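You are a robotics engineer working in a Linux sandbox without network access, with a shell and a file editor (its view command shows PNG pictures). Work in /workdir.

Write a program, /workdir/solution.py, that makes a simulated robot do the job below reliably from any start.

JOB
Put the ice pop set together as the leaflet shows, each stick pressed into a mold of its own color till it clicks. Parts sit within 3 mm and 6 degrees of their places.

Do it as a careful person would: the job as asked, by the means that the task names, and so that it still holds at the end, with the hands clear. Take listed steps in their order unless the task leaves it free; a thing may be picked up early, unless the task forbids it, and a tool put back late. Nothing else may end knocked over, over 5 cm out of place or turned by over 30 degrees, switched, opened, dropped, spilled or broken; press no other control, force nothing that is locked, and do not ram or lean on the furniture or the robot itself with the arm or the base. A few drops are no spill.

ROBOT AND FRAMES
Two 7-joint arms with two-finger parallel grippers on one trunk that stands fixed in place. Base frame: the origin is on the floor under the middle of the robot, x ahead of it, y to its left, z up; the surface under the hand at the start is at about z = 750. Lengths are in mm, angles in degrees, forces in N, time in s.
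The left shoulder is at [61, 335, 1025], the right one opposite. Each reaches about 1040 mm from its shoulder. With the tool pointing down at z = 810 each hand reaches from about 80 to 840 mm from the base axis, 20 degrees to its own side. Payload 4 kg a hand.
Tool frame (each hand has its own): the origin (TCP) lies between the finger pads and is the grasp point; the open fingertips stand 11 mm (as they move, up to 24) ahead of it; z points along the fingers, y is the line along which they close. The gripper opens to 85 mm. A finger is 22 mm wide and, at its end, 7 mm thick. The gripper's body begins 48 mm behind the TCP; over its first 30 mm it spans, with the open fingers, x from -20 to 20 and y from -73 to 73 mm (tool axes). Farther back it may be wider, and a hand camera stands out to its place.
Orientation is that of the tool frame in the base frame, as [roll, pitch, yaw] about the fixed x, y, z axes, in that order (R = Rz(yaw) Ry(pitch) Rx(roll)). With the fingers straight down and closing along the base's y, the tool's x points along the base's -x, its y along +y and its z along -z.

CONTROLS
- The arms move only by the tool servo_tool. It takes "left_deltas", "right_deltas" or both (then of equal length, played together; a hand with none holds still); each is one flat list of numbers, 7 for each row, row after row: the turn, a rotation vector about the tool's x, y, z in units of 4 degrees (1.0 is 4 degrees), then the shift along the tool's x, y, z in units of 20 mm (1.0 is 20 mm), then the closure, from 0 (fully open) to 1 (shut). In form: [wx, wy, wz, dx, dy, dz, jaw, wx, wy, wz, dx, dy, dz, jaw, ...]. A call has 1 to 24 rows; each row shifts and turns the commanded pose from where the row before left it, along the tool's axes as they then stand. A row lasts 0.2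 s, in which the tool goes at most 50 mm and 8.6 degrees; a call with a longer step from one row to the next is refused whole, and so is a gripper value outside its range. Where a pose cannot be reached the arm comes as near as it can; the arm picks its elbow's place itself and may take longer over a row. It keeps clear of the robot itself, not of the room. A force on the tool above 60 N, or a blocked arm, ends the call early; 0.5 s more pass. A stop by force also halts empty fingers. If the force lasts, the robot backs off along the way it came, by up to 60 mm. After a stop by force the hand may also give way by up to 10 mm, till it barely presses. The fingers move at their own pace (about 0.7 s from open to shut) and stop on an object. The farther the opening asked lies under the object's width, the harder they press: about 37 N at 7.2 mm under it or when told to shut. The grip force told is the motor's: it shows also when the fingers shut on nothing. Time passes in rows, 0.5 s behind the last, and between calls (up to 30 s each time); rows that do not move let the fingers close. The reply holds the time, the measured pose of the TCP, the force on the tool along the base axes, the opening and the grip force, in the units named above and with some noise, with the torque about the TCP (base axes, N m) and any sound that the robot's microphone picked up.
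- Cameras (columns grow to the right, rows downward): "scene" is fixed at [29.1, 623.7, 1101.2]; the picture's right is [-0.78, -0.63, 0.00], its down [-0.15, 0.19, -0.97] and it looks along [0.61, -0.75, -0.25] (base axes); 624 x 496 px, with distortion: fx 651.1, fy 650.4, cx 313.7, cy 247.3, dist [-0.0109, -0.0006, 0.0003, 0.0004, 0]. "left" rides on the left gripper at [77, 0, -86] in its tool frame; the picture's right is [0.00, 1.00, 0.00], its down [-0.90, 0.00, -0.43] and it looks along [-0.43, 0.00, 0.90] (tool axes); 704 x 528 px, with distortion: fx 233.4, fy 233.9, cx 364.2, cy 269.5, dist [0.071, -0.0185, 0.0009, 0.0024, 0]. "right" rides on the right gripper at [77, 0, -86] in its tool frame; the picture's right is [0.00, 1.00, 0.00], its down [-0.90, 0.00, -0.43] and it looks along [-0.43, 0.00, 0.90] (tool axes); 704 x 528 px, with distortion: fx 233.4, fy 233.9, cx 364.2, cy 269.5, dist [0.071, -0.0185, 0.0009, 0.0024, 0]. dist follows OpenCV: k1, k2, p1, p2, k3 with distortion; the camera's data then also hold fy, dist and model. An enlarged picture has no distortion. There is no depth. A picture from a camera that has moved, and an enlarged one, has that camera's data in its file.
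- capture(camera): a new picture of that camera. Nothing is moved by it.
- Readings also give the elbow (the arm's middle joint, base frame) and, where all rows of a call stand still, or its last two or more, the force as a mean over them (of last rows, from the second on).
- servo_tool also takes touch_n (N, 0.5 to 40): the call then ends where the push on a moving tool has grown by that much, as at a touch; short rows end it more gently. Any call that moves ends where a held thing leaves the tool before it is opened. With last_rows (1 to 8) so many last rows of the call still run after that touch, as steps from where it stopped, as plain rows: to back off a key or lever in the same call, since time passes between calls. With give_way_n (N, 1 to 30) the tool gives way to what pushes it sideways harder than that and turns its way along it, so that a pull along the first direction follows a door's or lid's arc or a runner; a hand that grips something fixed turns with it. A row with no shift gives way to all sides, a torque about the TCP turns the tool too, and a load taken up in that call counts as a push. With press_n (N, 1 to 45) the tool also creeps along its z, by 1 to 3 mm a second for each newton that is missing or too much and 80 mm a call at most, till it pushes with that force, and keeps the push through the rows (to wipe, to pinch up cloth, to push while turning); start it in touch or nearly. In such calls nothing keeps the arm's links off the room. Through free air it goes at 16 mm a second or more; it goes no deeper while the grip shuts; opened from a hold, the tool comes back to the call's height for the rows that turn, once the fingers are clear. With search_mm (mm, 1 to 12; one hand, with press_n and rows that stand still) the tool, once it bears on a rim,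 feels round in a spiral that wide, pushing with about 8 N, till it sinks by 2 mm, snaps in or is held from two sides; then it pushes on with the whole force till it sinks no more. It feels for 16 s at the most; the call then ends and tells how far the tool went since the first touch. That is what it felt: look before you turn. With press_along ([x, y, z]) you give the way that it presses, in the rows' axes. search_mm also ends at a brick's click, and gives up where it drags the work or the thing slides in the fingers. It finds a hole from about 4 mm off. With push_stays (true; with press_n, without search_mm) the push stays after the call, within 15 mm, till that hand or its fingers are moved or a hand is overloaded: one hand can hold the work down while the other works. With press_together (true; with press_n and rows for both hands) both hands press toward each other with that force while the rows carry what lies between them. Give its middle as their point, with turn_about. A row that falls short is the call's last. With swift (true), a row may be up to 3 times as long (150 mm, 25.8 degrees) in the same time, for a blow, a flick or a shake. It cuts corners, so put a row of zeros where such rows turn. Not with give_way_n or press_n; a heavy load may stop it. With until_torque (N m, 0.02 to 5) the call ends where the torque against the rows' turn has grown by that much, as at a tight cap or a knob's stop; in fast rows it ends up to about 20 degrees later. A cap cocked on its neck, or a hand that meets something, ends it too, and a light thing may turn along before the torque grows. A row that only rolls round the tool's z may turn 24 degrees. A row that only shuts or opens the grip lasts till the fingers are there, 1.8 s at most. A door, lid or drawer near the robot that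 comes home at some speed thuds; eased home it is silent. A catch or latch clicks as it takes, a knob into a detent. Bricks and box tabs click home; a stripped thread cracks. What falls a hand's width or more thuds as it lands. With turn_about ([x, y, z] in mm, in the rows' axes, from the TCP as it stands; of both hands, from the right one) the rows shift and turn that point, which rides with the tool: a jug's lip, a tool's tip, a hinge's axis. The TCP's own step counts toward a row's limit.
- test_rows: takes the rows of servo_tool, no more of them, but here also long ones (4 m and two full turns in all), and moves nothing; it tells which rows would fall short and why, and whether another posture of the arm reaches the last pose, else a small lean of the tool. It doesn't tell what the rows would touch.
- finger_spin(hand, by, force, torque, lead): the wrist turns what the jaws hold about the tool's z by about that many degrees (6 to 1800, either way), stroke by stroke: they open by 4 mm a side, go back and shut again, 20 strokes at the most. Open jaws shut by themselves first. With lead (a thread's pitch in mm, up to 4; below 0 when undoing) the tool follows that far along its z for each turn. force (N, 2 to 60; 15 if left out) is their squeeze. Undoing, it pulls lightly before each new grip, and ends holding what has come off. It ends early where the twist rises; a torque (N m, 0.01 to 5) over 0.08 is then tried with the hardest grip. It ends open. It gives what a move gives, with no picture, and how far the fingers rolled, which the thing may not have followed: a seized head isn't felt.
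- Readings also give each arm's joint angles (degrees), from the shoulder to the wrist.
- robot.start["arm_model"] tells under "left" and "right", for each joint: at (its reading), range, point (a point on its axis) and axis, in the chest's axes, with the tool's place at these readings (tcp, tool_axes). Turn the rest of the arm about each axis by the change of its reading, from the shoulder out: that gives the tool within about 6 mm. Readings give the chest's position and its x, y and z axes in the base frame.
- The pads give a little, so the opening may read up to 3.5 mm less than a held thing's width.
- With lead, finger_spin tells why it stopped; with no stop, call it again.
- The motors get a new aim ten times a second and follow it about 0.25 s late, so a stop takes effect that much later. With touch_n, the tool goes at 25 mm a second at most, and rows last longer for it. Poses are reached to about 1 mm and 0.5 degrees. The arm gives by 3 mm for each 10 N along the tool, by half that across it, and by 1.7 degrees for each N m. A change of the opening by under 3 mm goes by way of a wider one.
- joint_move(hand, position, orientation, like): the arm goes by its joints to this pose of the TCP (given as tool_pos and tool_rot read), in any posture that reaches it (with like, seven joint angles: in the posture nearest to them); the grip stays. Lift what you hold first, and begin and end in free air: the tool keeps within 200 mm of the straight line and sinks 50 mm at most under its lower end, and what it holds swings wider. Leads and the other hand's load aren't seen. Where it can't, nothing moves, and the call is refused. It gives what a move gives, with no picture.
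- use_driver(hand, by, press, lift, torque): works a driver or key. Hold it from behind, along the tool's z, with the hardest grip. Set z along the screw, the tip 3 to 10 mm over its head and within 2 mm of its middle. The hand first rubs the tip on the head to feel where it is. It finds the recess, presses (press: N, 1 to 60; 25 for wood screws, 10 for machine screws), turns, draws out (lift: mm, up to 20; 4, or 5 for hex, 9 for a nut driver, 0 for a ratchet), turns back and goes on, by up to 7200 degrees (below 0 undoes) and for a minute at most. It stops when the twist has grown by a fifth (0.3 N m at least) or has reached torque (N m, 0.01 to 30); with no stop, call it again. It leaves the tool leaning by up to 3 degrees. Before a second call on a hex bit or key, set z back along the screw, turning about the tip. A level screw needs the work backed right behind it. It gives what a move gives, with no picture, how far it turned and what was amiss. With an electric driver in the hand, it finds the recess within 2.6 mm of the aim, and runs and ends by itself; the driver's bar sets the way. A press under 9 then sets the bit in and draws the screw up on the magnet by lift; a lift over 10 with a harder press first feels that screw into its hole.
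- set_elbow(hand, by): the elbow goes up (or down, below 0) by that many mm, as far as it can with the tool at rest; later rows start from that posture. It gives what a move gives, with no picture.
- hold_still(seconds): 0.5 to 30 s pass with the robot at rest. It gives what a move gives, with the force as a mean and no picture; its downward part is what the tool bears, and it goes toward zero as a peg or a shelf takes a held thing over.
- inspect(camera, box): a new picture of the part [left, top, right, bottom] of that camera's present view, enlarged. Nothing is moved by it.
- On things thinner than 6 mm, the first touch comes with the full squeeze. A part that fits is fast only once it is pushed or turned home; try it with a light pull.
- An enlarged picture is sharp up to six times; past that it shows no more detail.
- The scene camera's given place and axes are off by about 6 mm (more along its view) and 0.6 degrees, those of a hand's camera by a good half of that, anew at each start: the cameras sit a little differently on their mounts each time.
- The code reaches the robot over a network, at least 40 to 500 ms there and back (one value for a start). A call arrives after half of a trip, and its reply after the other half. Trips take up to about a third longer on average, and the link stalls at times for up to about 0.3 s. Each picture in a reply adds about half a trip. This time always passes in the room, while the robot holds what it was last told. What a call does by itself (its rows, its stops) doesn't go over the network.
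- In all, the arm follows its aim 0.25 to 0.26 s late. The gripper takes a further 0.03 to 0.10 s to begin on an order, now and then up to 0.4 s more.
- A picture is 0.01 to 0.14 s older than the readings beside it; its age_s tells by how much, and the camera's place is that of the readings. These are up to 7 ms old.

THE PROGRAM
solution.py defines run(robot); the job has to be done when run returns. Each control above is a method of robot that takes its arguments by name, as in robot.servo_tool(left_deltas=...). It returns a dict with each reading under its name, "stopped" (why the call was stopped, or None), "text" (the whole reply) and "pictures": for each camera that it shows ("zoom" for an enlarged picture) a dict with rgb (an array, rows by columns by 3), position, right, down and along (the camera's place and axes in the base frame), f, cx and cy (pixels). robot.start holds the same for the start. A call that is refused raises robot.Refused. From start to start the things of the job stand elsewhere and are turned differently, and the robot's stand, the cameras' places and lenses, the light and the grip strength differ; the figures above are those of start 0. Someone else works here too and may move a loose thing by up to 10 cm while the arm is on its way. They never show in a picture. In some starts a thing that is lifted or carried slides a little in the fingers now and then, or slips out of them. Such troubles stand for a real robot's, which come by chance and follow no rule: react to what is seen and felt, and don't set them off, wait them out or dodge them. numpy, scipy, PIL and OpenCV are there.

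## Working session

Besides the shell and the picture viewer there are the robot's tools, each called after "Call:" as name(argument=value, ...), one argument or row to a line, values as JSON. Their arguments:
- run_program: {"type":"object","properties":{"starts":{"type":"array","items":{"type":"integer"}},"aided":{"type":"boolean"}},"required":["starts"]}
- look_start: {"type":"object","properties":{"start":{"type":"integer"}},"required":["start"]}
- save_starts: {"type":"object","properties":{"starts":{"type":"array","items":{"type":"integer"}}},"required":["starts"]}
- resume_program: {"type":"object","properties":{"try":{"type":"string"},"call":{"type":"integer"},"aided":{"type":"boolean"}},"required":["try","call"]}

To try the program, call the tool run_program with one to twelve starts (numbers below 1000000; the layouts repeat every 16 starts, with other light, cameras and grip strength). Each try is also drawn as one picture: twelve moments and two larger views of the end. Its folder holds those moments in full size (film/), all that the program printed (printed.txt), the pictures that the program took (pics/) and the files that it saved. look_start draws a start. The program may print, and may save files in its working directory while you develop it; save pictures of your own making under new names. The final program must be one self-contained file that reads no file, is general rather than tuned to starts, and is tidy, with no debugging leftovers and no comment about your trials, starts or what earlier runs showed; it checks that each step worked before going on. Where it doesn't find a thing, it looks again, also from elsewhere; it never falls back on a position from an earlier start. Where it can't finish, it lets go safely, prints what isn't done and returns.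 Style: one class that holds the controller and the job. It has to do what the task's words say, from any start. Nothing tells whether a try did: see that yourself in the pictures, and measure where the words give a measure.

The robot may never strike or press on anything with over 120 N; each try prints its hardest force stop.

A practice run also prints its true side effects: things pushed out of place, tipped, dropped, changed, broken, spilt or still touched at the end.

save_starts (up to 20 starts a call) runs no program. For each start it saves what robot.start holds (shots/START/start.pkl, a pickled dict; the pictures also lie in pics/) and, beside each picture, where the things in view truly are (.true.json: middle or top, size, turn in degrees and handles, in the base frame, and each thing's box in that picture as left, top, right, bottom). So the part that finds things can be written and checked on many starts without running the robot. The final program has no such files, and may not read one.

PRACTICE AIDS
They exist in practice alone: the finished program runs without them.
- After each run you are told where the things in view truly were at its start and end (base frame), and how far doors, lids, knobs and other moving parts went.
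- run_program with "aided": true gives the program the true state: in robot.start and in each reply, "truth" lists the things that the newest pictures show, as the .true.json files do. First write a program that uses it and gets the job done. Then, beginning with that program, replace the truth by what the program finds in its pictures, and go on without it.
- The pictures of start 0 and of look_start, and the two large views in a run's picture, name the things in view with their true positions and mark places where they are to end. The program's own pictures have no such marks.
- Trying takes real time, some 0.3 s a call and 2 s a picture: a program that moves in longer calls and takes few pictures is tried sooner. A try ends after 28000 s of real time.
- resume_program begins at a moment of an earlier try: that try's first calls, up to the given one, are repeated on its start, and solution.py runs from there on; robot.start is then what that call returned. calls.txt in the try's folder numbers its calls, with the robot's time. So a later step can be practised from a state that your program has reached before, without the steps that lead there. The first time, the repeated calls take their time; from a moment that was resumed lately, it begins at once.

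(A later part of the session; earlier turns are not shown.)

```bash
cd /workdir && cat src/c_job.py | sed -n 420,1000p
```

```text
    def check_rack(self, views):
        """Checks the fitted parts; one that is hard to see is vouched for by what it bears."""
        if self.fit_rack(self.parts[0].pose, views) < .55:
            frames = [self.parts[0].pose, find_white('foot', views, [self.table + 25]).pose,
                      raised(find_white('plate', views, [self.table + 102]).pose, -77)]
            fits = [self.fit_rack(frame, views) for frame in frames]
            best = np.argmax([max(fits[0] + .1, .5), *fits[1:]])
            self.fit_rack(frames[best], views)
        filled = [(place, place.thing) for place in self.places if place.thing]
        for place, thing in filled:
            thing.pose = self.seat(place)
            thing.seated = self.refit(thing, views, SEATED) > .35 and self.within(thing, place)
            if thing.kind != 'plate':
                thing.pose = self.seat(place)
        for place, thing in filled:
            thing.seated |= bool(place.load and place.load.thing and place.load.thing.seated)
            place.thing = thing if thing.seated else None

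    def update(self, views):
        """Brings the list of parts into agreement with some views."""
        self.check_rack(views)
        self.parts = [thing for thing in self.parts
                      if thing.seated or self.refit(thing, views, FREE) > .7]
        if ('plate', 'white') in self.missing():
            plate = find_white('plate', views, self.table + np.array((14, 26, 45, 102)), self.parts[0])
            fit = self.refit(plate, views, FREE)
            if fit < .6:
                plate = find_leaning(self.sights(plate, views), self.parts[0].pose)
                fit = self.refit(plate, views, FREE)
            if fit > .6:
                self.parts.append(plate)
        # Of a mold that has dropped into a hole, little more than the rim shows.
        for place, colour in product(self.places, HUES):
            if place.kind == 'mold' and place.base.thing and ('mold', colour) in self.missing():
                thing = part('mold', colour, self.seat(place))
                if is_new(thing, self.parts) and self.refit(thing, views, PLACED) > .7:
                    self.parts.append(thing)
        for least_fit in (.8, .7, .6):
            if self.missing():
                self.parts += find_coloured(views, self.fixtures, self.parts, self.missing(),
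                                            self.board, least_fit)
                LOG('loose', [(name(thing), ERR(thing)) for thing in self.loose()])
        for place, thing in product(self.places, self.parts):
            # Only its click vouches for a stick.
            if (not place.thing and place.base.thing and place.kind != 'stick'
                    and self.within(thing, place)):
                self.settle(thing, place)

    # ---- planning

    def strain(self, hand, tools, kind, frame):
        """The least strain with which an arm reaches each pose and lifts a part clear from there.

        It counts against a pose if the wrist comes over to where the other hand waits.
        """
        lift = max(self.ceiling() - apply(frame, surface(kind, 8))[:, 2].min(), 0)
        low, high = (postures(self.arms[hand], raised(tools, height))[1] for height in (0, lift))
        across = -SIDES[hand] * (tools[:, 1, 3] - 250 * tools[:, 1, 2])
        return np.maximum(low, high).min(1) + np.maximum(across - 230, 0) / 25

    def picks(self, thing, others):
        """The ways to take a part from among other things, cheapest first."""
        middle = thing.pose[:3, 3]
        grasp, width, cost, fitting = grasps(thing.kind)
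        tools = thing.pose @ grasp
        keep = np.flatnonzero(tools[:, 2, 2] < -.45)
        keep = keep[self.hand_room(tools[keep], others + [thing]) > 3]
        near = self.room(others, middle)
        keep = keep[np.isfinite(crowding(near, tools[keep], width[keep]))]
        points = apply(thing.pose, surface(thing.kind, 1.6))
        own = terrain(points, middle, 130, 1, [1], 0)
        footprint = cv2.erode(own.maps[1], np.ones((5, 5))) > 0
        buried = (footprint & (near.maps[1] > own.maps[1] + 4)).sum()
        openings = width[keep] + np.array([[14], [7]])
        tight = np.array([price + sum(crowding(land, tools[keep], opening) for land in (near, own))
                          for opening, price in zip(openings, (0, .6))])
        costs = cost[keep] + tight.min(0) + 2 * (1 + tools[keep, 2, 2]) + 20 * (buried > 25)
        costs += self.random.random(len(keep)) * min(self.setbacks, 4)
        openings = np.choose(tight.argmin(0), openings)[np.isfinite(costs)]
        keep, costs = keep[np.isfinite(costs)], costs[np.isfinite(costs)]
        # The rounded sides of its handle would not set a stick straight that lies rolled over.
        if thing.kind == 'stick' and (abs(lie(thing)) > (10, 30)).all():
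            fitting = fitting & (width < 15)
        plans = []
        for hand in SIDES:
            totals = costs + self.strain(hand, tools[keep], thing.kind, thing.pose)
            plans += [Record(thing=thing, hand=hand, grasp=grasp[index], width=width[index],
                             opening=opening, fitting=fitting[index], shift=None,
                             cost=total + .4 * (hand in self.parked))
                      for index, opening, total in zip(keep, openings, totals) if np.isfinite(total)]
        return sorted(plans, key=lambda plan: plan.cost)

    def placing(self, picks, targets, place=None, extra=0):
        """The cheapest of some picks that can also set the part at one of some poses, or None."""
        if not picks:
            return None
        others = self.others(picks[0].thing)
        land, near = self.room(others), self.room(others, targets[0, :3, 3])
        hands, openings, costs = map(np.array, zip(*(
            (pick.hand, pick.width + 8, pick.cost) for pick in picks)))
        tools = targets[:, None] @ np.array([pick.grasp for pick in picks])
        costs = costs + np.reshape(extra, (-1, 1)) + np.where(tools[..., 2, 2] < .05, 0, np.inf)
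        for target, row, total in zip(targets, tools, costs):
            for hand in SIDES:
                mine = np.flatnonzero((hands == hand) & np.isfinite(total))
                total[mine] += np.where(headroom(land, apply(row[mine], HAND_POINTS))[8] > 5, 0, np.inf)
                mine = mine[np.isfinite(total[mine])]
                total[mine] += crowding(near, row[mine], openings[mine]) / 2
                mine = mine[np.isfinite(total[mine])]
                total[mine] += self.strain(hand, row[mine], picks[0].thing.kind, target)
        target, pick = np.unravel_index(costs.argmin(), costs.shape)
        if np.isinf(costs[target, pick]):
            return None
        return Record(**{**vars(picks[pick]), 'cost': costs[target, pick],
                         'target': targets[target], 'place': place})

    def plan_fitting(self, picks, place):
        """A plan to put a part straight into its place; a mold may be let go a little above it."""
        picks, plans = [pick for pick in picks if pick.fitting][:150], []
        if picks and self.entered(picks[0].thing, place):
            thing, seat = picks[0].thing, self.nearest_seat(picks[0].thing, place)
            # A stick that has clicked turns its mold along, so the two are to share the twist.
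            if place.kind == 'stick' and self.within(thing, place, angle=15):
                seat = seat @ pose(rotation=turn('z', difference(seat, thing.pose)[2] / 2))
            return self.placing(picks, seat[None], place, -20)
        for drop in (0, 12, 23) if picks and place.kind == 'mold' else (0,):
            targets = raised(self.seat(place), drop) @ HALF_TURNS
            plans.append(self.placing(picks, targets, place, drop / 10))
            if plans[-1] and plans[-1].cost < picks[0].cost + 3:
                break
        return cheapest(plans)

    def free_spots(self, radius, things):
        """Points on the table and the board, away from the rack, with level room round them."""
        spots = apply(self.board, np.array([(x, y, 0) for x, y in product(
            range(-450, 451, 30), range(-250, 181, 30)) if abs(x) > 240 or abs(y) > 140]))
        discs = spots[:, None] + skin([solid((0, radius, radius))], 8)
        depths = headroom(self.room(things), discs[:, :, None])[8]
        spots[:, 2] -= depths[:, 0]
        return spots[(np.ptp(depths, axis=1) < 1) & (depths[:, 0] > 10)]

    def plan_staging(self, picks, place=None):
        """A plan to lay a part on a free spot, handy for its place if one is given."""
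        if not picks:
            return None
        thing, plans = picks[0].thing, []
        others, points = self.others(thing), surface(thing.kind, 3)
        spots = np.tile(self.free_spots(norm(points, axis=1).max() + 15, others), (8, 1))
        order = norm(spots - thing.pose[:3, 3], axis=1) + 3 * norm(self.inward(spots), axis=1)
        order *= self.random.uniform(.1, 1, len(spots)) ** .5
        ranks = (len(spots) * np.r_[np.geomspace(.002, .5, 24), np.geomspace(.002, .5, 6)]).astype(int)
        for attempt, spot in enumerate(spots[np.argsort(order)[ranks[ranks < len(spots)]]]):
            tilts = RESTS[thing.kind][attempt % len(RESTS[thing.kind])]
            rests = turn('x', tilts) if attempt < 24 else thing.pose[None, :3, :3]
            yaws = turn('z', self.random.uniform(0, 90) + np.arange(0, 360, 90))
            rests = (yaws[:, None] @ rests).reshape(-1, 3, 3)
            lowest = (points @ rests.swapaxes(1, 2))[..., 2].min(1)
            targets = pose(spot - np.outer(lowest, (0, 0, 1)), rests)
            turning = np.array([norm(difference(thing.pose, target)[:3]) for target in targets])
            price = norm(self.inward(spot)) / 40 + 5 * (attempt >= 24)
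            plan = self.placing(picks[:60], targets, extra=turning / 150 + price)
            if plan and place:
                laid = part(thing.kind, thing.colour, plan.target)
                sequel = self.plan_fitting(self.picks(laid, others), place)
                plan.cost += sequel.cost if sequel else 30
            plans += [plan] if plan else []
            if len(plans) > 3 and cheapest(plans).cost < picks[0].cost + 10:
                break
        return cheapest(plans)

    def plan_return(self, plan):
        """A plan to get rid of the held part: onto the free table, or else where it came from."""
        plan = self.plan_staging([plan]) or self.placing([plan], plan.origin[None])
        if not plan:
            raise Trouble('there is no room to lay the part down')
        return plan

    def touches(self, thing, way, count):
        """Random poses and openings in which the fingers can nip a part, or push it when shut."""
        points = surface(thing.kind, 3)
        core = apply(thing.pose, self.random.choice(points, count) * (.3, .3, .85))
        run_up, height, *angles = self.random.uniform((15, 5, 0, 140, 0), (40, 11, 360, 180, 360),
                                                      (count, 5)).T
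        openings = self.random.choice((0., 25., 40., 70.), count)
        rotations = turn('zyz', np.transpose(angles))
        uneven = openings * abs(rotations[:, 2, 1])
        spots = core - np.outer(run_up * (openings == 0), way)
        spots[:, 2] = apply(thing.pose, points)[:, 2].min() + height + uneven / 2
        tools = pose(spots, rotations) @ pose((0, 0, -fingertip(0)))
        costs = np.where(openings, uneven / 10, 1 + run_up / 20)
        deep = spots[:, 2] + uneven / 2 < core[:, 2]
        return tools[deep], openings[deep], costs[deep]

    def drag_by(self, thing, shift):
        """The best way to move a part along the table by a shift, or None."""
        others, middle = self.others(thing), thing.pose[:3, 3] + shift / 2
        points = apply(thing.pose, surface(thing.kind, 1.6))
        path = pose(np.linspace(0 * shift, shift, 8))
        land, near = self.room(others), self.room(others, middle)
        caught = (headroom(near, apply(path, points)[:, :, None])[1] < -4).sum(1)
        if caught.max() > caught[0] + 20 or caught[-1] > caught[0] / 2:
            return None
        tools, openings, costs = self.touches(thing, unit(shift), 2500)
        costs += crowding(terrain(points, middle, 130, 1, [1, 2], 0), tools, openings)
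        keep = np.flatnonzero(np.isfinite(costs))
        for moved in path[:, None] @ tools:
            keep = keep[headroom(land, apply(moved[keep], HAND_POINTS))[8] > 3]
            for share in (0, 1):
                costs[keep] += crowding(near, moved[keep], share * openings[keep]) / 8
            keep = keep[np.isfinite(costs[keep])]
        keep, plans = keep[:200], []
        for hand in SIDES:
            totals = costs[keep] + np.maximum(*(
                self.strain(hand, end @ tools[keep], thing.kind, thing.pose) for end in path[[0, -1]]))
            plans += [Record(thing=thing, hand=hand, grasp=inv(thing.pose) @ tools[index],
                             opening=openings[index], shift=shift, cost=total)
                      for index, total in zip(keep, totals) if np.isfinite(total)]
        return cheapest(plans)

    def plan_drag(self, thing):
        """A plan to move a part that cannot be taken along the table, if possible to where it can."""
        plans = []
        for heading, length in self.random.uniform((0, 35), (360, 80), (60, 2)):
            plan = self.drag_by(thing, length * turn('z', heading)[:, 0])
            if plan:
                shifted = part(thing.kind, thing.colour, pose(plan.shift) @ thing.pose)
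                costs = [pick.cost for pick in self.picks(shifted, self.others(thing))]
                plan.cost += min(costs + [15]) - length / 15
                plans.append(plan)
            if len(plans) > 7:
                break
        return cheapest(plans)

    def blocks(self, thing, place):
        """Whether a part lies in a place or above it."""
        local = apply(inv(self.seat(place)) @ thing.pose, surface(thing.kind, 3))
        size = surface(place.kind, 8).max(0) + 3
        return ((abs(local[:, :2]) < size[:2]).all(1) & (local[:, 2] > -size[2])).any()

    def suits(self, thing, place):
        """Whether a part belongs in a place and no other part is in its way there."""
        return (thing.kind, thing.colour) == (place.kind, place.colour) and not any(
            self.blocks(other, place) for other in self.loose() if other is not thing)

    def hinders(self, thing):
        """Whether a loose part lies where another is to go, or where the rack would shut it in."""
        free = [place for place in self.places if not place.thing]
        # A part is left alone if it may be caught in a plate whose whereabouts are unknown.
        if any(self.entered(thing, place) for place in free) or ('plate', 'white') in self.missing():
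            return False
        if any(self.blocks(thing, place) for place in free):
            return True
        step = STEPS.index(thing.kind)
        near = abs(difference(self.parts[0].pose, thing.pose)[3:5]) < (240, 140)
< truncated lines 256-279 >
...cost < detours[-1].cost else detours[-1]
        for thing in self.loose():
            gaps = [norm(thing.pose[:3, 3] - other.pose[:3, 3]) for _, other, _ in wanted]
            if not thing.moved and any(0 < gap < 120 for gap in gaps):
                detour = self.plan_staging(self.picks(thing, self.others(thing)))
                if detour and detour.cost < 18:
                    return detour
        return plan or cheapest(detours)

    def next_plan(self):
        """What to do next, or None if nothing is left that can be done."""
        free = [place for place in self.places if not place.thing]
        first, later = ([place for place in free if (place.kind, place.rank) == (free[0].kind, rank)]
                        for rank in (False, True))
        hindering = [self.picks(thing, self.others(thing))
                     for thing in self.loose() if self.hinders(thing)]
        for picks in sorted(filter(None, hindering), key=lambda picks: picks[0].cost):
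            own = [place for place in first or later if self.suits(picks[0].thing, place)]
            plan = (cheapest(self.plan_fitting(picks, place) for place in own)
                    or self.plan_staging(picks))
            if plan:
                return plan
        plan = self.plan_for(first) or self.plan_for(later)
        if plan and plan.cost < 20:
            return plan
        stuck = [thing for thing in self.loose() if (thing.kind == free[0].kind or self.hinders(thing))
                 and all(pick.cost > 20 for pick in self.picks(thing, self.others(thing)))]
        return cheapest(map(self.plan_drag, stuck)) or plan

    # ---- handling

    def approach(self, plan):
        """Brings the fingers down round or beside a part, after a last look at it."""
        hand, thing = plan.hand, plan.thing
        self.park(OTHER[hand])
        self.grip(hand, plan.opening)
        self.travel(hand, self.aloft(hand, thing.pose @ plan.grasp), then=thing.pose @ plan.grasp)
        before, views = thing.pose, []
        for camera in (hand, OTHER[hand]):
            views.append(self.look(camera, before[:3, 3], SIZE[thing.kind] + 20))
            thing.pose = before
            fit = refine(thing, self.sights(thing, views), LEVEL)
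            if fit > .7:
                break
        LOG('before grasp', round(fit, 2), difference(before, thing.pose), ERR(thing))
        if fit < .55 or norm(difference(before, thing.pose)) > 7:
            raise Trouble(f'the {name(thing)} is no longer where it was')
        goal = thing.pose @ plan.grasp
        room = headroom(self.room(self.parts), apply(goal, self.outer_points(hand)))[8]
        self.edge(hand, raised(goal, max(10 - room, 15)))
        short = self.slide(hand, goal, 5, touch_n=6)
        LOG('down', round(short, 1), difference(goal, self.tool(hand)))
        if short > 3:
            raise Trouble(f'the {hand} hand met something on its way down')
        plan.grasp = plan.grasp @ pose(np.array((1, 0, 1)) * difference(goal, self.tool(hand))[3:])

    def fetch(self, plan):
        """Takes hold of a part."""
        self.approach(plan)
        self.grip(plan.hand, 0)
        LOG('width', self.opening(plan.hand), plan.width)
        width = self.opening(plan.hand)
        if -4 < width - plan.width < 3:
            self.held, plan.origin = plan, plan.thing.pose
            return
        self.grip(plan.hand, plan.opening)
        # A plate that has no handle on top lies upside down.
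        if plan.thing.kind == 'plate' and plan.fitting and width < 3 and lie(plan.thing)[1] < 35:
            return self.turn_over(plan.thing, plan.hand, plan.place)
        raise Trouble(f'the {plan.hand} hand missed the {name(plan.thing)}')

    def turn_over(self, plate, hand, place):
        """Lifts the plate by two holes and holds it on edge, for the other hand to take its handle."""
        strain = self.strain(hand, plate.pose @ THROUGH_HOLES, plate.kind, plate.pose)
        lift = Record(thing=plate, hand=hand, grasp=THROUGH_HOLES[strain.argmin()], width=41,
                      opening=54, fitting=False, place=None, cost=0)
        self.rise(hand)
        self.fetch(lift)
        lift.grasp, lift.origin = OVERTURN @ lift.grasp, plate.pose @ OVERTURN
        self.rise(hand)
        on_edge = pose(self.board[:3, 3] + (-60, 0, 205), turn('x', 90 * SIDES[hand]))
        self.travel(hand, on_edge @ HALF_TURNS @ lift.grasp)
        plate.pose = self.tool(hand) @ inv(lift.grasp)
        picks = [pick for pick in self.picks(plate, self.others(plate)) if pick.hand != hand]
        plan = place and self.plan_fitting(picks, place) or self.plan_staging(picks)
        LOG('TURN OVER', hand, plan and (plan.width, plan.cost, bool(plan.place), (plate.pose @ plan.grasp)[:3, 2]))
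        if not plan:
            raise Trouble('the plate cannot be turned over')
        # The hand that holds the plate stays where it is, as if it were parked.
        self.held, self.parked = None, {hand}
        try:
            self.fetch(plan)
        finally:
            self.parked.clear()
            if not self.held:
                self.rise(plan.hand)
                self.held = lift
                self.park(plan.hand)
        plan.origin = lift.origin @ OVERTURN
        self.grip(hand, lift.opening)
        self.slide(hand, self.tool(hand) @ pose((0, 0, -70)), 10)
        self.park(hand)

    def drag(self, plan):
        """Moves a part along the table with the fingers shut on it or behind it."""
        self.approach(plan)
        self.grip(plan.hand, 0)
        self.slide(plan.hand, pose(plan.shift) @ self.tool(plan.hand), 4, touch_n=5)
        LOG('dragged', self.opening(plan.hand), self.tool(plan.hand)[:3, 3])
        self.grip(plan.hand, plan.opening)
        raise Trouble(f'the {name(plan.thing)} lay out of reach and has been shifted')

    def regard(self, plan):
        """Measures how the part now lies in the hand, and where the part that takes it is."""
        thing, tool, base = plan.thing, self.tool(plan.hand), plan.place and plan.place.base.thing
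        thing.pose = tool @ inv(plan.grasp)
        views = self.look_with_both((2 * thing.pose + plan.target)[:3, 3] / 3, SIZE[thing.kind] + 20)
        fit = find_held(thing, self.sights(thing, views), tool)
        LOG('in hand', round(fit, 2), difference(inv(thing.pose) @ tool, plan.grasp), ERR(thing))
        if fit < .4:
            raise Trouble(f'the {name(thing)} does not lie in the hand as it should')
        plan.grasp = inv(thing.pose) @ tool
        if base:
            before = base.pose
            fit = refine(base, self.sights(base, views), NUDGED)
            LOG('base', round(fit, 2), difference(before, base.pose), ERR(base))
            if fit < .35:
                raise Trouble(f'the {name(base)} is no longer where it was')
            plan.target = base.pose @ inv(before) @ plan.target

    def press_home(self, plan):
        """Lowers the held part into its place; tells whether it got there, and a stick with a click."""
        hand, kind, goal = plan.hand, plan.thing.kind, plan.target @ plan.grasp
        gentle = {'mold': 12, 'stick': min(self.tool(hand)[2, 3] - goal[2, 3], BINDING)}
        if kind in gentle and self.slide(hand, raised(goal, gentle[kind]), 5, touch_n=5) > 3:
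            LOG('early touch', difference(goal, self.tool(hand)), self.reading[f'{hand}_wrist_force'])
            return False
        # A part that is only being turned straight has been home already.
        self.clicked = plan.thing.turned
        beyond = 8 if kind == 'stick' else 0 if self.drop(plan) > 1 else 3
        left = self.slide(hand, raised(goal, -beyond), 2.5, touch_n=PUSH[kind]) - beyond
        LOG('press', round(left, 1), (self.tool(hand) - goal)[:3, 3], self.reading[f'{hand}_wrist_force'], self.clicked)
        if not self.clicked and (left > 5 or kind == 'stick'):
            self.servo(hand, [np.zeros(6)] * 3, press_n=PUSH[kind] + 7, search_mm=3,
                       press_along=(-self.tool(hand)[2, :3]).tolist())
            left = self.tool(hand)[2, 3] - goal[2, 3]
            LOG('search', round(left, 1), (self.tool(hand) - goal)[:3, 3], self.reading[f'{hand}_wrist_force'], self.clicked)
        return self.clicked or left < (1 if kind == 'stick' else 5)

    def drop(self, plan):
        """How far above its seat the part is to be let go."""
        return plan.target[2, 3] - self.seat(plan.place)[2, 3] if plan.place else 0

    def offer(self, plan):
        """Carries the held part to just above its target and tries to set it there."""
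        hand, goal, grasp = plan.hand, plan.target @ plan.grasp, plan.grasp
        entry = ENTRY[plan.thing.kind] - self.drop(plan) + 5 if plan.place else 15
        self.rise(hand)
        self.travel(hand, self.aloft(hand, goal), then=goal)
        if self.slide(hand, raised(goal, entry + 12), 5, touch_n=5) > 3:
            self.slide(hand, raised(self.tool(hand), 15), 5)
        self.regard(plan)
        goal = plan.target @ plan.grasp
        if norm(difference(grasp, plan.grasp)) > 10 or self.hand_room(goal, self.lying()) < 0:
            self.held = plan.place and self.plan_fitting([plan], plan.place) or self.plan_return(plan)
            return False
        self.edge(hand, raised(goal, entry))
        return self.press_home(plan) if plan.place else self.set_down(plan)

    def deliver(self):
        """Takes the held part to its place or its spot on the table and lets go of it there."""
        plan = self.held
        home = plan.place and self.entered(plan.thing, plan.place) and self.press_home(plan)
        self.draw_in(plan.hand)
        for _ in range(4):
            if not home and not self.bound(self.held):
                home = self.offer(self.held)
        plan, thing, place = self.held, plan.thing, self.held.place
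        if not home:
            raise Trouble(f'the {name(thing)} does not go in')
        self.release(plan)
        thing.pose, thing.moved = raised(plan.target, -self.drop(plan)), True
        self.rise(plan.hand)
        if place:
            self.confirm(thing, place)

    def confirm(self, thing, place):
        """Checks by sight that a part sits in its place; one that sits askew is turned straight."""
        views = self.look_with_both(thing.pose[:3, 3], SIZE[thing.kind])
        fit = refine(thing, self.sights(thing, views), PLACED)
        twist = abs(difference(self.nearest_seat(thing, place), thing.pose)[2])
        LOG('placed', fit, difference(self.nearest_seat(thing, place), thing.pose), ERR(thing))
        if twist > TWIST[thing.kind] and fit > .6 and self.entered(thing, place) and not thing.turned:
            thing.turned = True
            picks = self.picks(thing, self.others(thing))
            flat_sided = [pick for pick in picks if abs(pick.grasp[1, 1]) > .9]
            plan = self.plan_fitting(flat_sided or picks, place)
            LOG('askew', plan and (plan.cost, plan.width))
            if plan:
                self.fetch(plan)
                return self.deliver()
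        sits = fit > .35 and self.within(thing, place)
        self.settle(thing, place)
        if not sits:
            raise Trouble(f'the {name(thing)} may not sit in its place')
        self.setbacks = 0

    def set_down(self, plan):
        return self.slide(plan.hand, raised(plan.target @ plan.grasp, -1), 4, touch_n=3) < 8

    def bound(self, plan):
        """Whether the held part is a stick that binds in its mold."""
        plan.thing.pose = self.tool(plan.hand) @ inv(plan.grasp)
        return plan.thing.kind == 'stick' and plan.place and self.entered(plan.thing, plan.place)

    def release(self, plan):
        self.held = None
        self.grip(plan.hand, plan.width + 8)

    def carries(self):
        """Whether a hand holds a part that is free to be carried."""
        plan = self.held
        return plan and self.opening(plan.hand) > plan.width / 2 and not self.bound(plan)

    def recover(self):
        """Lays down what is still held and draws the hands up."""
        if self.carries():
            try:
                self.held = self.plan_return(self.held)
                self.deliver()
            except Trouble as trouble:
                print(f'{trouble}; letting go')
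        if self.held:
            plan, tool, carried = self.held, self.tool(self.held.hand), self.carries()
            self.held, self.parts = None, self.parts if self.bound(plan) else self.others(plan.thing)
            if carried:
                depth = max(self.hand_room(tool, self.parts) - 3, 0)
                self.slide(plan.hand, raised(tool, -depth), 4, touch_n=3)
            self.release(plan)
        for hand in SIDES:
            self.rise(hand)

    # ---- the whole job

    def build(self):
        """Fits part after part, with a new survey after any trouble and once more at the end."""
        surveyed = False
        for _ in range(80):
            if self.setbacks > 9:
                return
            try:
                if not self.places:
                    self.find_board()
                    self.read_leaflet()
                if not surveyed:
                    self.recover()
                    self.survey()
                plan = self.next_plan()
                if plan is None and not surveyed:
                    if all(place.thing for place in self.places):
                        return
                    self.setbacks += 3
                surveyed = plan is not None
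                if plan and plan.shift is not None:
                    LOG('DRAG', name(plan.thing), plan.thing.pose[:3, 3], plan.hand, plan.opening, plan.shift, plan.cost, (plan.thing.pose @ plan.grasp)[:3, 2:].T)
                    self.drag(plan)
                elif plan:
                    LOG('PLAN', plan.thing.colour, plan.thing.kind, plan.thing.pose[:3, 3], plan.hand, plan.width, plan.opening, round(plan.cost, 1), plan.grasp[:3, 2], plan.target[:3, 3], bool(plan.place), self.reading['time'])
                    self.fetch(plan)
                    self.deliver()
            except (Trouble, self.robot.Refused) as trouble:
                print(f'{trouble}; looking again')
                surveyed = False
                self.setbacks += 1

    def run(self):
        try:
            self.build()
            self.recover()
            for hand in SIDES:
                self.park(hand)
        except (Trouble, self.robot.Refused) as trouble:
            print(f'Stopped: {trouble}.')
        undone = [name(place) for place in self.places if not place.thing]
        if undone or not self.places:
            print('Not done:', ', '.join(undone) or 'the whole set')
        else:
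            print('The set is put together.')


def name(thing):
    return f'{thing.colour} {thing.kind}'


def cheapest(plans):
    return min(filter(None, plans), key=lambda plan: plan.cost, default=None)


def run(robot):
    Assembler(robot).run()
```

```bash
cd /workdir && cat src/z_dev.py; cat t27.py; cat dev2.py; cat sub.py; cat verify.py; head -c 1500 e019.txt
```

```text
# ---- development hooks
import pickle as _pickle, time as _time
np.set_printoptions(suppress=True, linewidth=200, precision=1)
_S = Record(shots=[], truth=[], log=None, me=None, t0=_time.time())
def LOG(*a):
    if _S.log is None: _S.log = open('log.txt', 'w')
    t = _S.me.reading['time'] if _S.me else 0
    print(f'{t:.0f} #{len(_S.shots)}', *[round(float(x), 2) if isinstance(x, (float, np.floating)) else x for x in a], file=_S.log, flush=True)
def KEEP(self, view, picture, reply):
    _S.me = self
    new = reply.get('truth') or []
    _S.truth = new + (_S.truth if len(_S.truth) < 200 else _S.truth[:200])
    with open('shots.bin', 'ab') as f:
        _pickle.dump(dict(png=cv2.imencode('.png', picture['rgb'])[1], f=view.f, cx=view.centre[0], cy=view.centre[1], hand=view.hand, tool=view.tool, opening=self.opening(view.hand), hands=[b.astype('f4') for b in view.hands], truth=new,
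            mount=self.mounts[view.hand], time=self.reading['time'], board=self.board, parts=[(t.kind, t.colour, t.pose.copy(), t.seated) for t in self.parts],
            joints={h: self.joints(h) for h in SIDES}), f)
    _S.shots.append(0)
def ERR(thing):
    for t in _S.truth:
        if thing.kind in t['name'] and (thing.colour in t['name'] or thing.kind == 'foot') and norm(thing.pose[:3, 3] - t['centre']) < 15:
            return f"err {thing.pose[:3, 3] - t['centre']} tilt {np.degrees(np.arccos(np.clip(thing.pose[2, 2], -1, 1))):.0f}/{t['tilt']}"
    return f'at {thing.pose[:3, 3]}'
_print = print
def print(*a, **k):
    if 'file' not in k: LOG('PRINT', *a)
    _print(*a, **k)
class _Proxy:
    def __init__(s, r): s._r = r; s.start = r.start; s.Refused = r.Refused
    def __getattr__(s, n):
        f = getattr(s._r, n)
        def g(**k):
            try: r = f(**k)
            except s.Refused as e: LOG('REFUSED', n, e); raise
            extra = [l[:230] for l in r['text'].split('\n') if l and not l.startswith(('time', 'left_', 'right_', 'chest', 'right joints', 'left joints')) and 'changed by as much as was asked' not in l]
            if extra and n != 'inspect': LOG('  >', n, extra)
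            return r
        return g
STRESS, SKEW, DRAGS, PLATE = 0, 0, 0, 1
_next = Assembler.next_plan
def _dragging(self):
    free = [p for p in self.places if not p.thing]
    if PLATE and free[0].kind == 'mold': self.setbacks = 99; return None
    if _S.watch:
        k, c, at, shift = _S.watch; _S.watch = None
        now = min((t.pose for t in self.loose() if (t.kind, t.colour) == (k, c)), key=lambda T: norm(T[:3, 3] - at[:3, 3] - shift), default=at)
        LOG('DRAG RESULT', c, k, 'wanted', shift, 'got', (now - at)[:3, 3], 'turned', difference(at, now)[:3])
    if DRAGS and free and free[0].kind in ('mold', 'stick') and free[0].kind not in _S.dragged and _S.odd:
        for thing in self.loose():
            if thing.kind == free[0].kind and lie(thing)[1] > 60:
                plan = self.plan_drag(thing)
                if plan:
                    _S.dragged.add(thing.kind); _S.watch = (thing.kind, thing.colour, thing.pose, plan.shift); LOG('FORCED DRAG')
                    return plan
    return _next(self)
Assembler.next_plan = _dragging
_press = Assembler.press_home
def _skewed(self, plan):
    if SKEW and plan.thing.kind == 'stick' and not plan.thing.turned and _S.rng.random() < .6:
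        by = _S.rng.choice([-9, -6, 6, 9]); LOG('FORCED SKEW', name(plan.thing), by)
        plan.target = plan.target @ pose(rotation=turn('z', by))
    return _press(self, plan)
Assembler.press_home = _skewed
_travel = Assembler.travel
def _dropping(self, hand, goals, then=None, prices=0):
    if self.holds(hand) and (PLATE and not _S.drops and self.held.thing.kind == 'plate' or STRESS and _S.drops < 5 and _S.rng.random() < {'leg': .45, 'plate': .4}.get(self.held.thing.kind, .2)):
        _S.drops += 1; f = _S.rng.uniform(.6, .95) if PLATE else _S.rng.choice([0, _S.rng.random(), _S.rng.random(), 1])
        LOG('FORCED DROP', name(self.held.thing), f)
        if f:
            T = self.tool(hand); mid = T @ motion(f * difference(T, goals))
            try: _travel(self, hand, self.aloft(hand, mid))
            except Trouble: pass
        self.reading = self.robot.servo_tool(**{f'{hand}_deltas': [0] * 6 + [float(max(0, 1 - (self.held.width + 14) / 85))]})
        self.reading = self.robot.servo_tool(**{f'{hand}_deltas': [0] * 6 + [1]})
        self.check_hold(hand)
    return _travel(self, hand, goals, then, prices)
Assembler.travel = _dropping
def run(robot):
    _S.drops, _S.rng = 0, np.random.default_rng(int(abs(robot.start['pictures']['scene']['position']).sum() * 10))
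    _S.dragged, _S.watch, _S.odd = set(), None, _S.rng.random() < .5
    a = Assembler(_Proxy(robot)); _S.me = a
    a.run()
    import resource
    LOG('END wall', round(_time.time() - _S.t0), 'cpu', round(_time.process_time()), 'MB', resource.getrusage(resource.RUSAGE_SELF).ru_maxrss // 1024)
from dev2 import *
for x0,y0 in ((538,-120),(588,80),(538,80),(588,-70)):
  for hand in SIDES:
    a=synth(x0,y0,13);plate=part('plate','white',pose((x0+124,y0,796),turn('xz',(20,-90))));a.parts.append(plate)
    place=[p for p in a.places if p.kind=='plate'][0]
    st=a.strain(hand,plate.pose@THROUGH_HOLES,'plate',plate.pose);g=OVERTURN@THROUGH_HOLES[st.argmin()]
    on_edge=pose(a.board[:3,3]+(-60,0,205),turn('x',90*SIDES[hand]))
    s2=postures(a.arms[hand],on_edge@HALF_TURNS@g)[1].min(1)
    plate.pose=on_edge
    picks=[p for p in a.picks(plate,a.others(plate)) if p.hand!=hand];plan=a.plan_fitting(picks,place)
    print(x0,y0,hand,st,s2,len(picks),plan and (plan.width,round(plan.cost,1),(plate.pose@plan.grasp)[:3,2],(plan.target@plan.grasp)[:3,2]))
import pickle,sys,time,glob
exec(''.join(open(f'/workdir/src/{n}.py').read() for n in ('a_geometry','b_vision','c_job')))
np.set_printoptions(suppress=True,linewidth=200,precision=1)
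ERR=lambda t:''
def shots(run,maps=False):
    out=[]
    with open(f'/workdir/runs/{run}/shots.bin','rb') as f:
        while True:
            try: out.append(pickle.load(f))
            except EOFError: return out
def rgb(p): return cv2.imdecode(p['png'],1)
def rehand(p):
    H=p['hands']
    if len(H[8])==3: return H
    A,B=PALM.reshape(-1,3),H[17].reshape(-1,3).astype(float);R=Rotation.align_vectors(B-B.mean(0),A-A.mean(0))[0].as_matrix();T=pose(B.mean(0)-R@A.mean(0),R)
    o=norm(H[9].mean((0,1))-H[10].mean((0,1)))-7
    return hand_solids(p['tool'],np.float64(p['opening']))[:-len(WRIST)]+hand_solids(T,np.float64(o))
def view(p,mount=None):
    p['hands']=rehand(p)
    im=rgb(p);return Record(hand=p['hand'],tool=p['tool'],hands=p['hands'] if 'hands' in p else hand_solids(p['tool'],np.float64(p['opening']))[:-len(WRIST)],pose=p['tool']@(p['mount'] if mount is None else mount),f=p['f'],centre=np.array([p['cx'],p['cy']]),maps=colour_maps(im),rgb=im,truth=p['truth'])
def things(p):
    o=[]
    for k,c,T,s in p['parts']: o.append(part(k,c,T));o[-1].seated=s
    return o
def draw(v,things,cov=None):
    im=v.rgb.copy()
    for t in things:
        p,_=outline(v,t);u,_=project(v,p)
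        for a in u:
            if abs(a).max()<3000: cv2.circle(im,tuple((a*16).astype(int)),14,(255,0,255),-1,cv2.LINE_AA,4)
    c=np.zeros((528,704,3),'u1');c[:min(528,im.shape[0]),:min(704,im.shape[1])]=im[:528,:704];return c
def show(ims,cols=3,sc=.7,name='v/m.png'):
    ims=list(ims);cols=min(cols,len(ims));ims+=[ims[0]*0]*(-len(ims)%cols)
    M=np.vstack([np.hstack(ims[i:i+cols]) for i in range(0,len(ims),cols)]);cv2.imwrite('/workdir/'+name,cv2.resize(M,None,fx=sc,fy=sc,interpolation=cv2.INTER_AREA)[...,::-1])
def pp(T): return str(T[:3,3].round(1))+str(Rotation.from_matrix(T[:3,:3]).as_euler('ZXZ' if abs(T[2,2])<.99 else 'ZXY',degrees=True).round(1))
def agent(run,i):
    """an Assembler in the state of picture i of a run"""
    global read_panel
    p=shots(run)[i];start=int(run.split('start')[1].split('_')[0])
    r=pickle.load(open(f'/workdir/shots/{start if glob.glob(f"/workdir/shots/{start}") else start%16}/start.pkl','rb'))
    a=Assembler(Record(start=r,Refused=KeyError));a.reading=dict(r)
    for h in SIDES:
        a.reading[f'{h}_joint angles']=p['joints'][h];T=forward(a.arms[h],p['joints'][h][None])[0][0]
        a.reading[f'{h}_tool_pos']=T[:3,3];a.reading[f'{h}_tool_rot']=Rotation.from_matrix(T[:3,:3]).as_euler('xyz',degrees=True)
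    a.parts=things(p)
    if a.parts:
        a.lay_out(part('foot','white',p['board']));keep=read_panel
        a.look_from=lambda *x:None;read_panel=lambda *x:['red','green','yellow','red','green','yellow'];a.read_leaflet();read_panel=keep;del a.look_from
        for pl in a.places:
            for t in a.parts[1:]:
                if t.seated and not pl.thing and pl.base.thing and t.kind==pl.kind and norm(a.seat(pl)[:3,3]-t.pose[:3,3])<8: pl.thing=t
    return a
def detail(v,cov,t,reach=1.5):
    """picture and colour map with the edge points: green fits, red does not"""
    p,_,o=edges(v,t,cov,reach);u,_=project(v,p);out=[]
    for im in (v.rgb.copy(),np.dstack([v.maps[t.colour]]*3)):
        im=im.copy();im[...,2]=np.where(cov>=HAND,im[...,2]//2+100,im[...,2])
        for a,b in zip(u,o): cv2.circle(im,tuple((a*16).astype(int)),28,(0,255,0) if abs(b)<1.5 else (255,0,0),-1,cv2.LINE_AA,4)
        c=np.zeros((528,704,3),'u1');c[:min(528,im.shape[0]),:min(704,im.shape[1])]=im[:528,:704];out.append(c)
    return out
if __name__=='__main__':
    S=shots(sys.argv[1]);show([draw(view(S[int(i)]),things(S[int(i)])) for i in sys.argv[2:]])
def synth(x0=588,y0=-70,skip=0,start=36):
    """an Assembler with the set built, but for its last parts"""
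    global read_panel
    r=pickle.load(open(f'/workdir/shots/{start}/start.pkl','rb'))
    a=Assembler(Record(start=r,Refused=KeyError));a.parts=[part('foot','white',pose((x0,y0,775),turn('z',-90)))]
    a.lay_out(a.parts[0]);keep=read_panel
    a.look_from=lambda *x:None;read_panel=lambda *x:['red','green','yellow','red','green','yellow'];a.read_leaflet();read_panel=keep;del a.look_from
    for pl in a.places[:len(a.places)-skip]:
        t=part(pl.kind,pl.colour,a.seat(pl));a.parts.append(t);a.settle(t,pl)
    return a
def sub(p, pairs):
    p='/workdir/'+p;s=open(p).read()
    for a,b in pairs:
        assert s.count(a)==1,(p,s.count(a),a)
        s=s.replace(a,b)
    open(p,'w').write(s)
def swap(p, start, end, new):
    p='/workdir/'+p;s=open(p).read();assert s.count(start)==1,(start,s.count(start));i=s.index(start);j=s.index(end,i+1)
    open(p,'w').write(s[:i]+new+s[j:])
import numpy as np, sys
def check(start, x0, y0, legs, plate, molds, sticks):
    """legs: [(x,y,z,yaw)], molds/sticks: [(colour,x,y,z,yaw)]"""
    want = {(1,1):'r',(1,0):'y',(1,-1):'g',(-1,1):'g',(-1,0):'r',(-1,-1):'y'}
    def ang(a): return abs((a-90+90)%180-90)
    worst, wa, rel = 0,0,0
    for x,y,z,a in legs:
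        worst=max(worst,np.linalg.norm([x-x0,abs(y-y0)-108,z-810])); wa=max(wa,ang(a))
    x,y,z,a=plate; worst=max(worst,np.linalg.norm([x-x0,y-y0,z-852])); wa=max(wa,ang(a))
    L=np.array(sorted(legs,key=lambda l:l[1]))[:,:2]; c=L.mean(0); d=(L[1]-L[0]); d/=np.linalg.norm(d); e=np.array([d[1],-d[0]])
    ok=True
    for items,h in ((molds,817),(sticks,858)):
        seen=set()
        for col,x,y,z,a in items:
            k=(int(np.sign(x-x0)),int(round((y-y0)/64))); seen.add(k); ok&=want[k]==col
            worst=max(worst,np.linalg.norm([x-x0-32*k[0],y-y0-64*k[1],z-h])); wa=max(wa,ang(a))
            rel=max(rel,np.linalg.norm(np.array([x,y])-c-32*k[0]*e-64*k[1]*d))
        ok&=len(seen)==6
    print(start,'colours',ok,'worst mm vs the foot as it first stood %.1f'%worst,'vs the stand as it ends %.1f'%rel,'worst deg',wa)
def parse(line):
    p=line.split('|'); start,x0,y0=map(int,p[0].split())
    n=lambda s:[float(v) for v in s.split()]
    c=lambda s:[(t.split()[0],*n(' '.join(t.split()[1:]))) for t in s.split(',')]
    check(start,x0,y0,[n(t) for t in p[1].split(',')],n(p[2]),c(p[3]),c(p[4]))
for line in open(sys.argv[1]):
    if line.strip(): parse(line)
37 538 80|538 -28 810 -90,539 188 810 -90|539 80 852 -90|r 507 80 817 -90,y 572 79 817 -90,g 506 145 817 89,g 571 15 817 91,r 571 145 817 89,y 507 16 817 -89|r 570 145 858 90,y 507 16 858 91,g 506 145 858 -90,g 571 15 858 90,r 507 80 858 90,y 572 79 858 -90
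38 588 -70|589 -178 810 -90,589 38 810 -90|589 -70 852 -90|r 557 -70 817 90,y 556 -135 817 -90,g 622 -134 817 90,g 556 -7 817 -90,r 621 -6 817 91,y 622 -70 817 90|r 621 -5 858 90,y 621 -70 858 -89,g 621 -135 858 90,g 556 -7 858 -90,r 557 -70 858 90,y 556 -135 858 91
39 538 30|539 -78 810 -90,539 138 810 -90|539 30 852 -90|r 571 93 817 -90,y 508 -35 817 -90,g 571 -34 817 -90,g 506 94 817 -89,r 508 29 817 90,y 571 30 817 90|r 571 94 858 90,y 508 -34 858 90,g 506 95 858 89,g 570 -34 858 90,r 508 29 858 -91,y 571 31 858 90
40 538 80|539 -28 810 -90,538 188 810 -90|539 81 852 -90|r 570 143 817 91,y 508 17 817 91,g 571 16 817 -89,g 507 144 817 -89,r 507 80 817 -90,y 571 80 817 -89|r 507 81 858 90,y 508 17 858 90,g 507 145 858 89,g 571 17 858 91,r 570 145 858 91,y 570 80 858 90
41 588 -70|589 -178 810 -90,589 38 810 -90|589 -70 852 -90|r 557 -70 817 90,y 556 -135 817 -91,g 621 -135 817 -89,g 558 -5 817 -89,r 622 -7 817 -90,y 621 -70 817 -91|r 621 -6 858 90,y 556 -134 858 90,g 558 -5 858 87,g 621 -134 858 90,r 557 -70 858 -91,y 620 -70 858 -90
42 588 30|589 -78 810 -90,588 138 810 -90|589 30 852 -90|r 620 94 817 -89,y 621 30 817 89,g 622 -34 817 -88,g 556 94 817 -89,r 556 29 817 91,y 556 -33 817 -89|r 556 30 858 91,y 556 -35 858 9
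```

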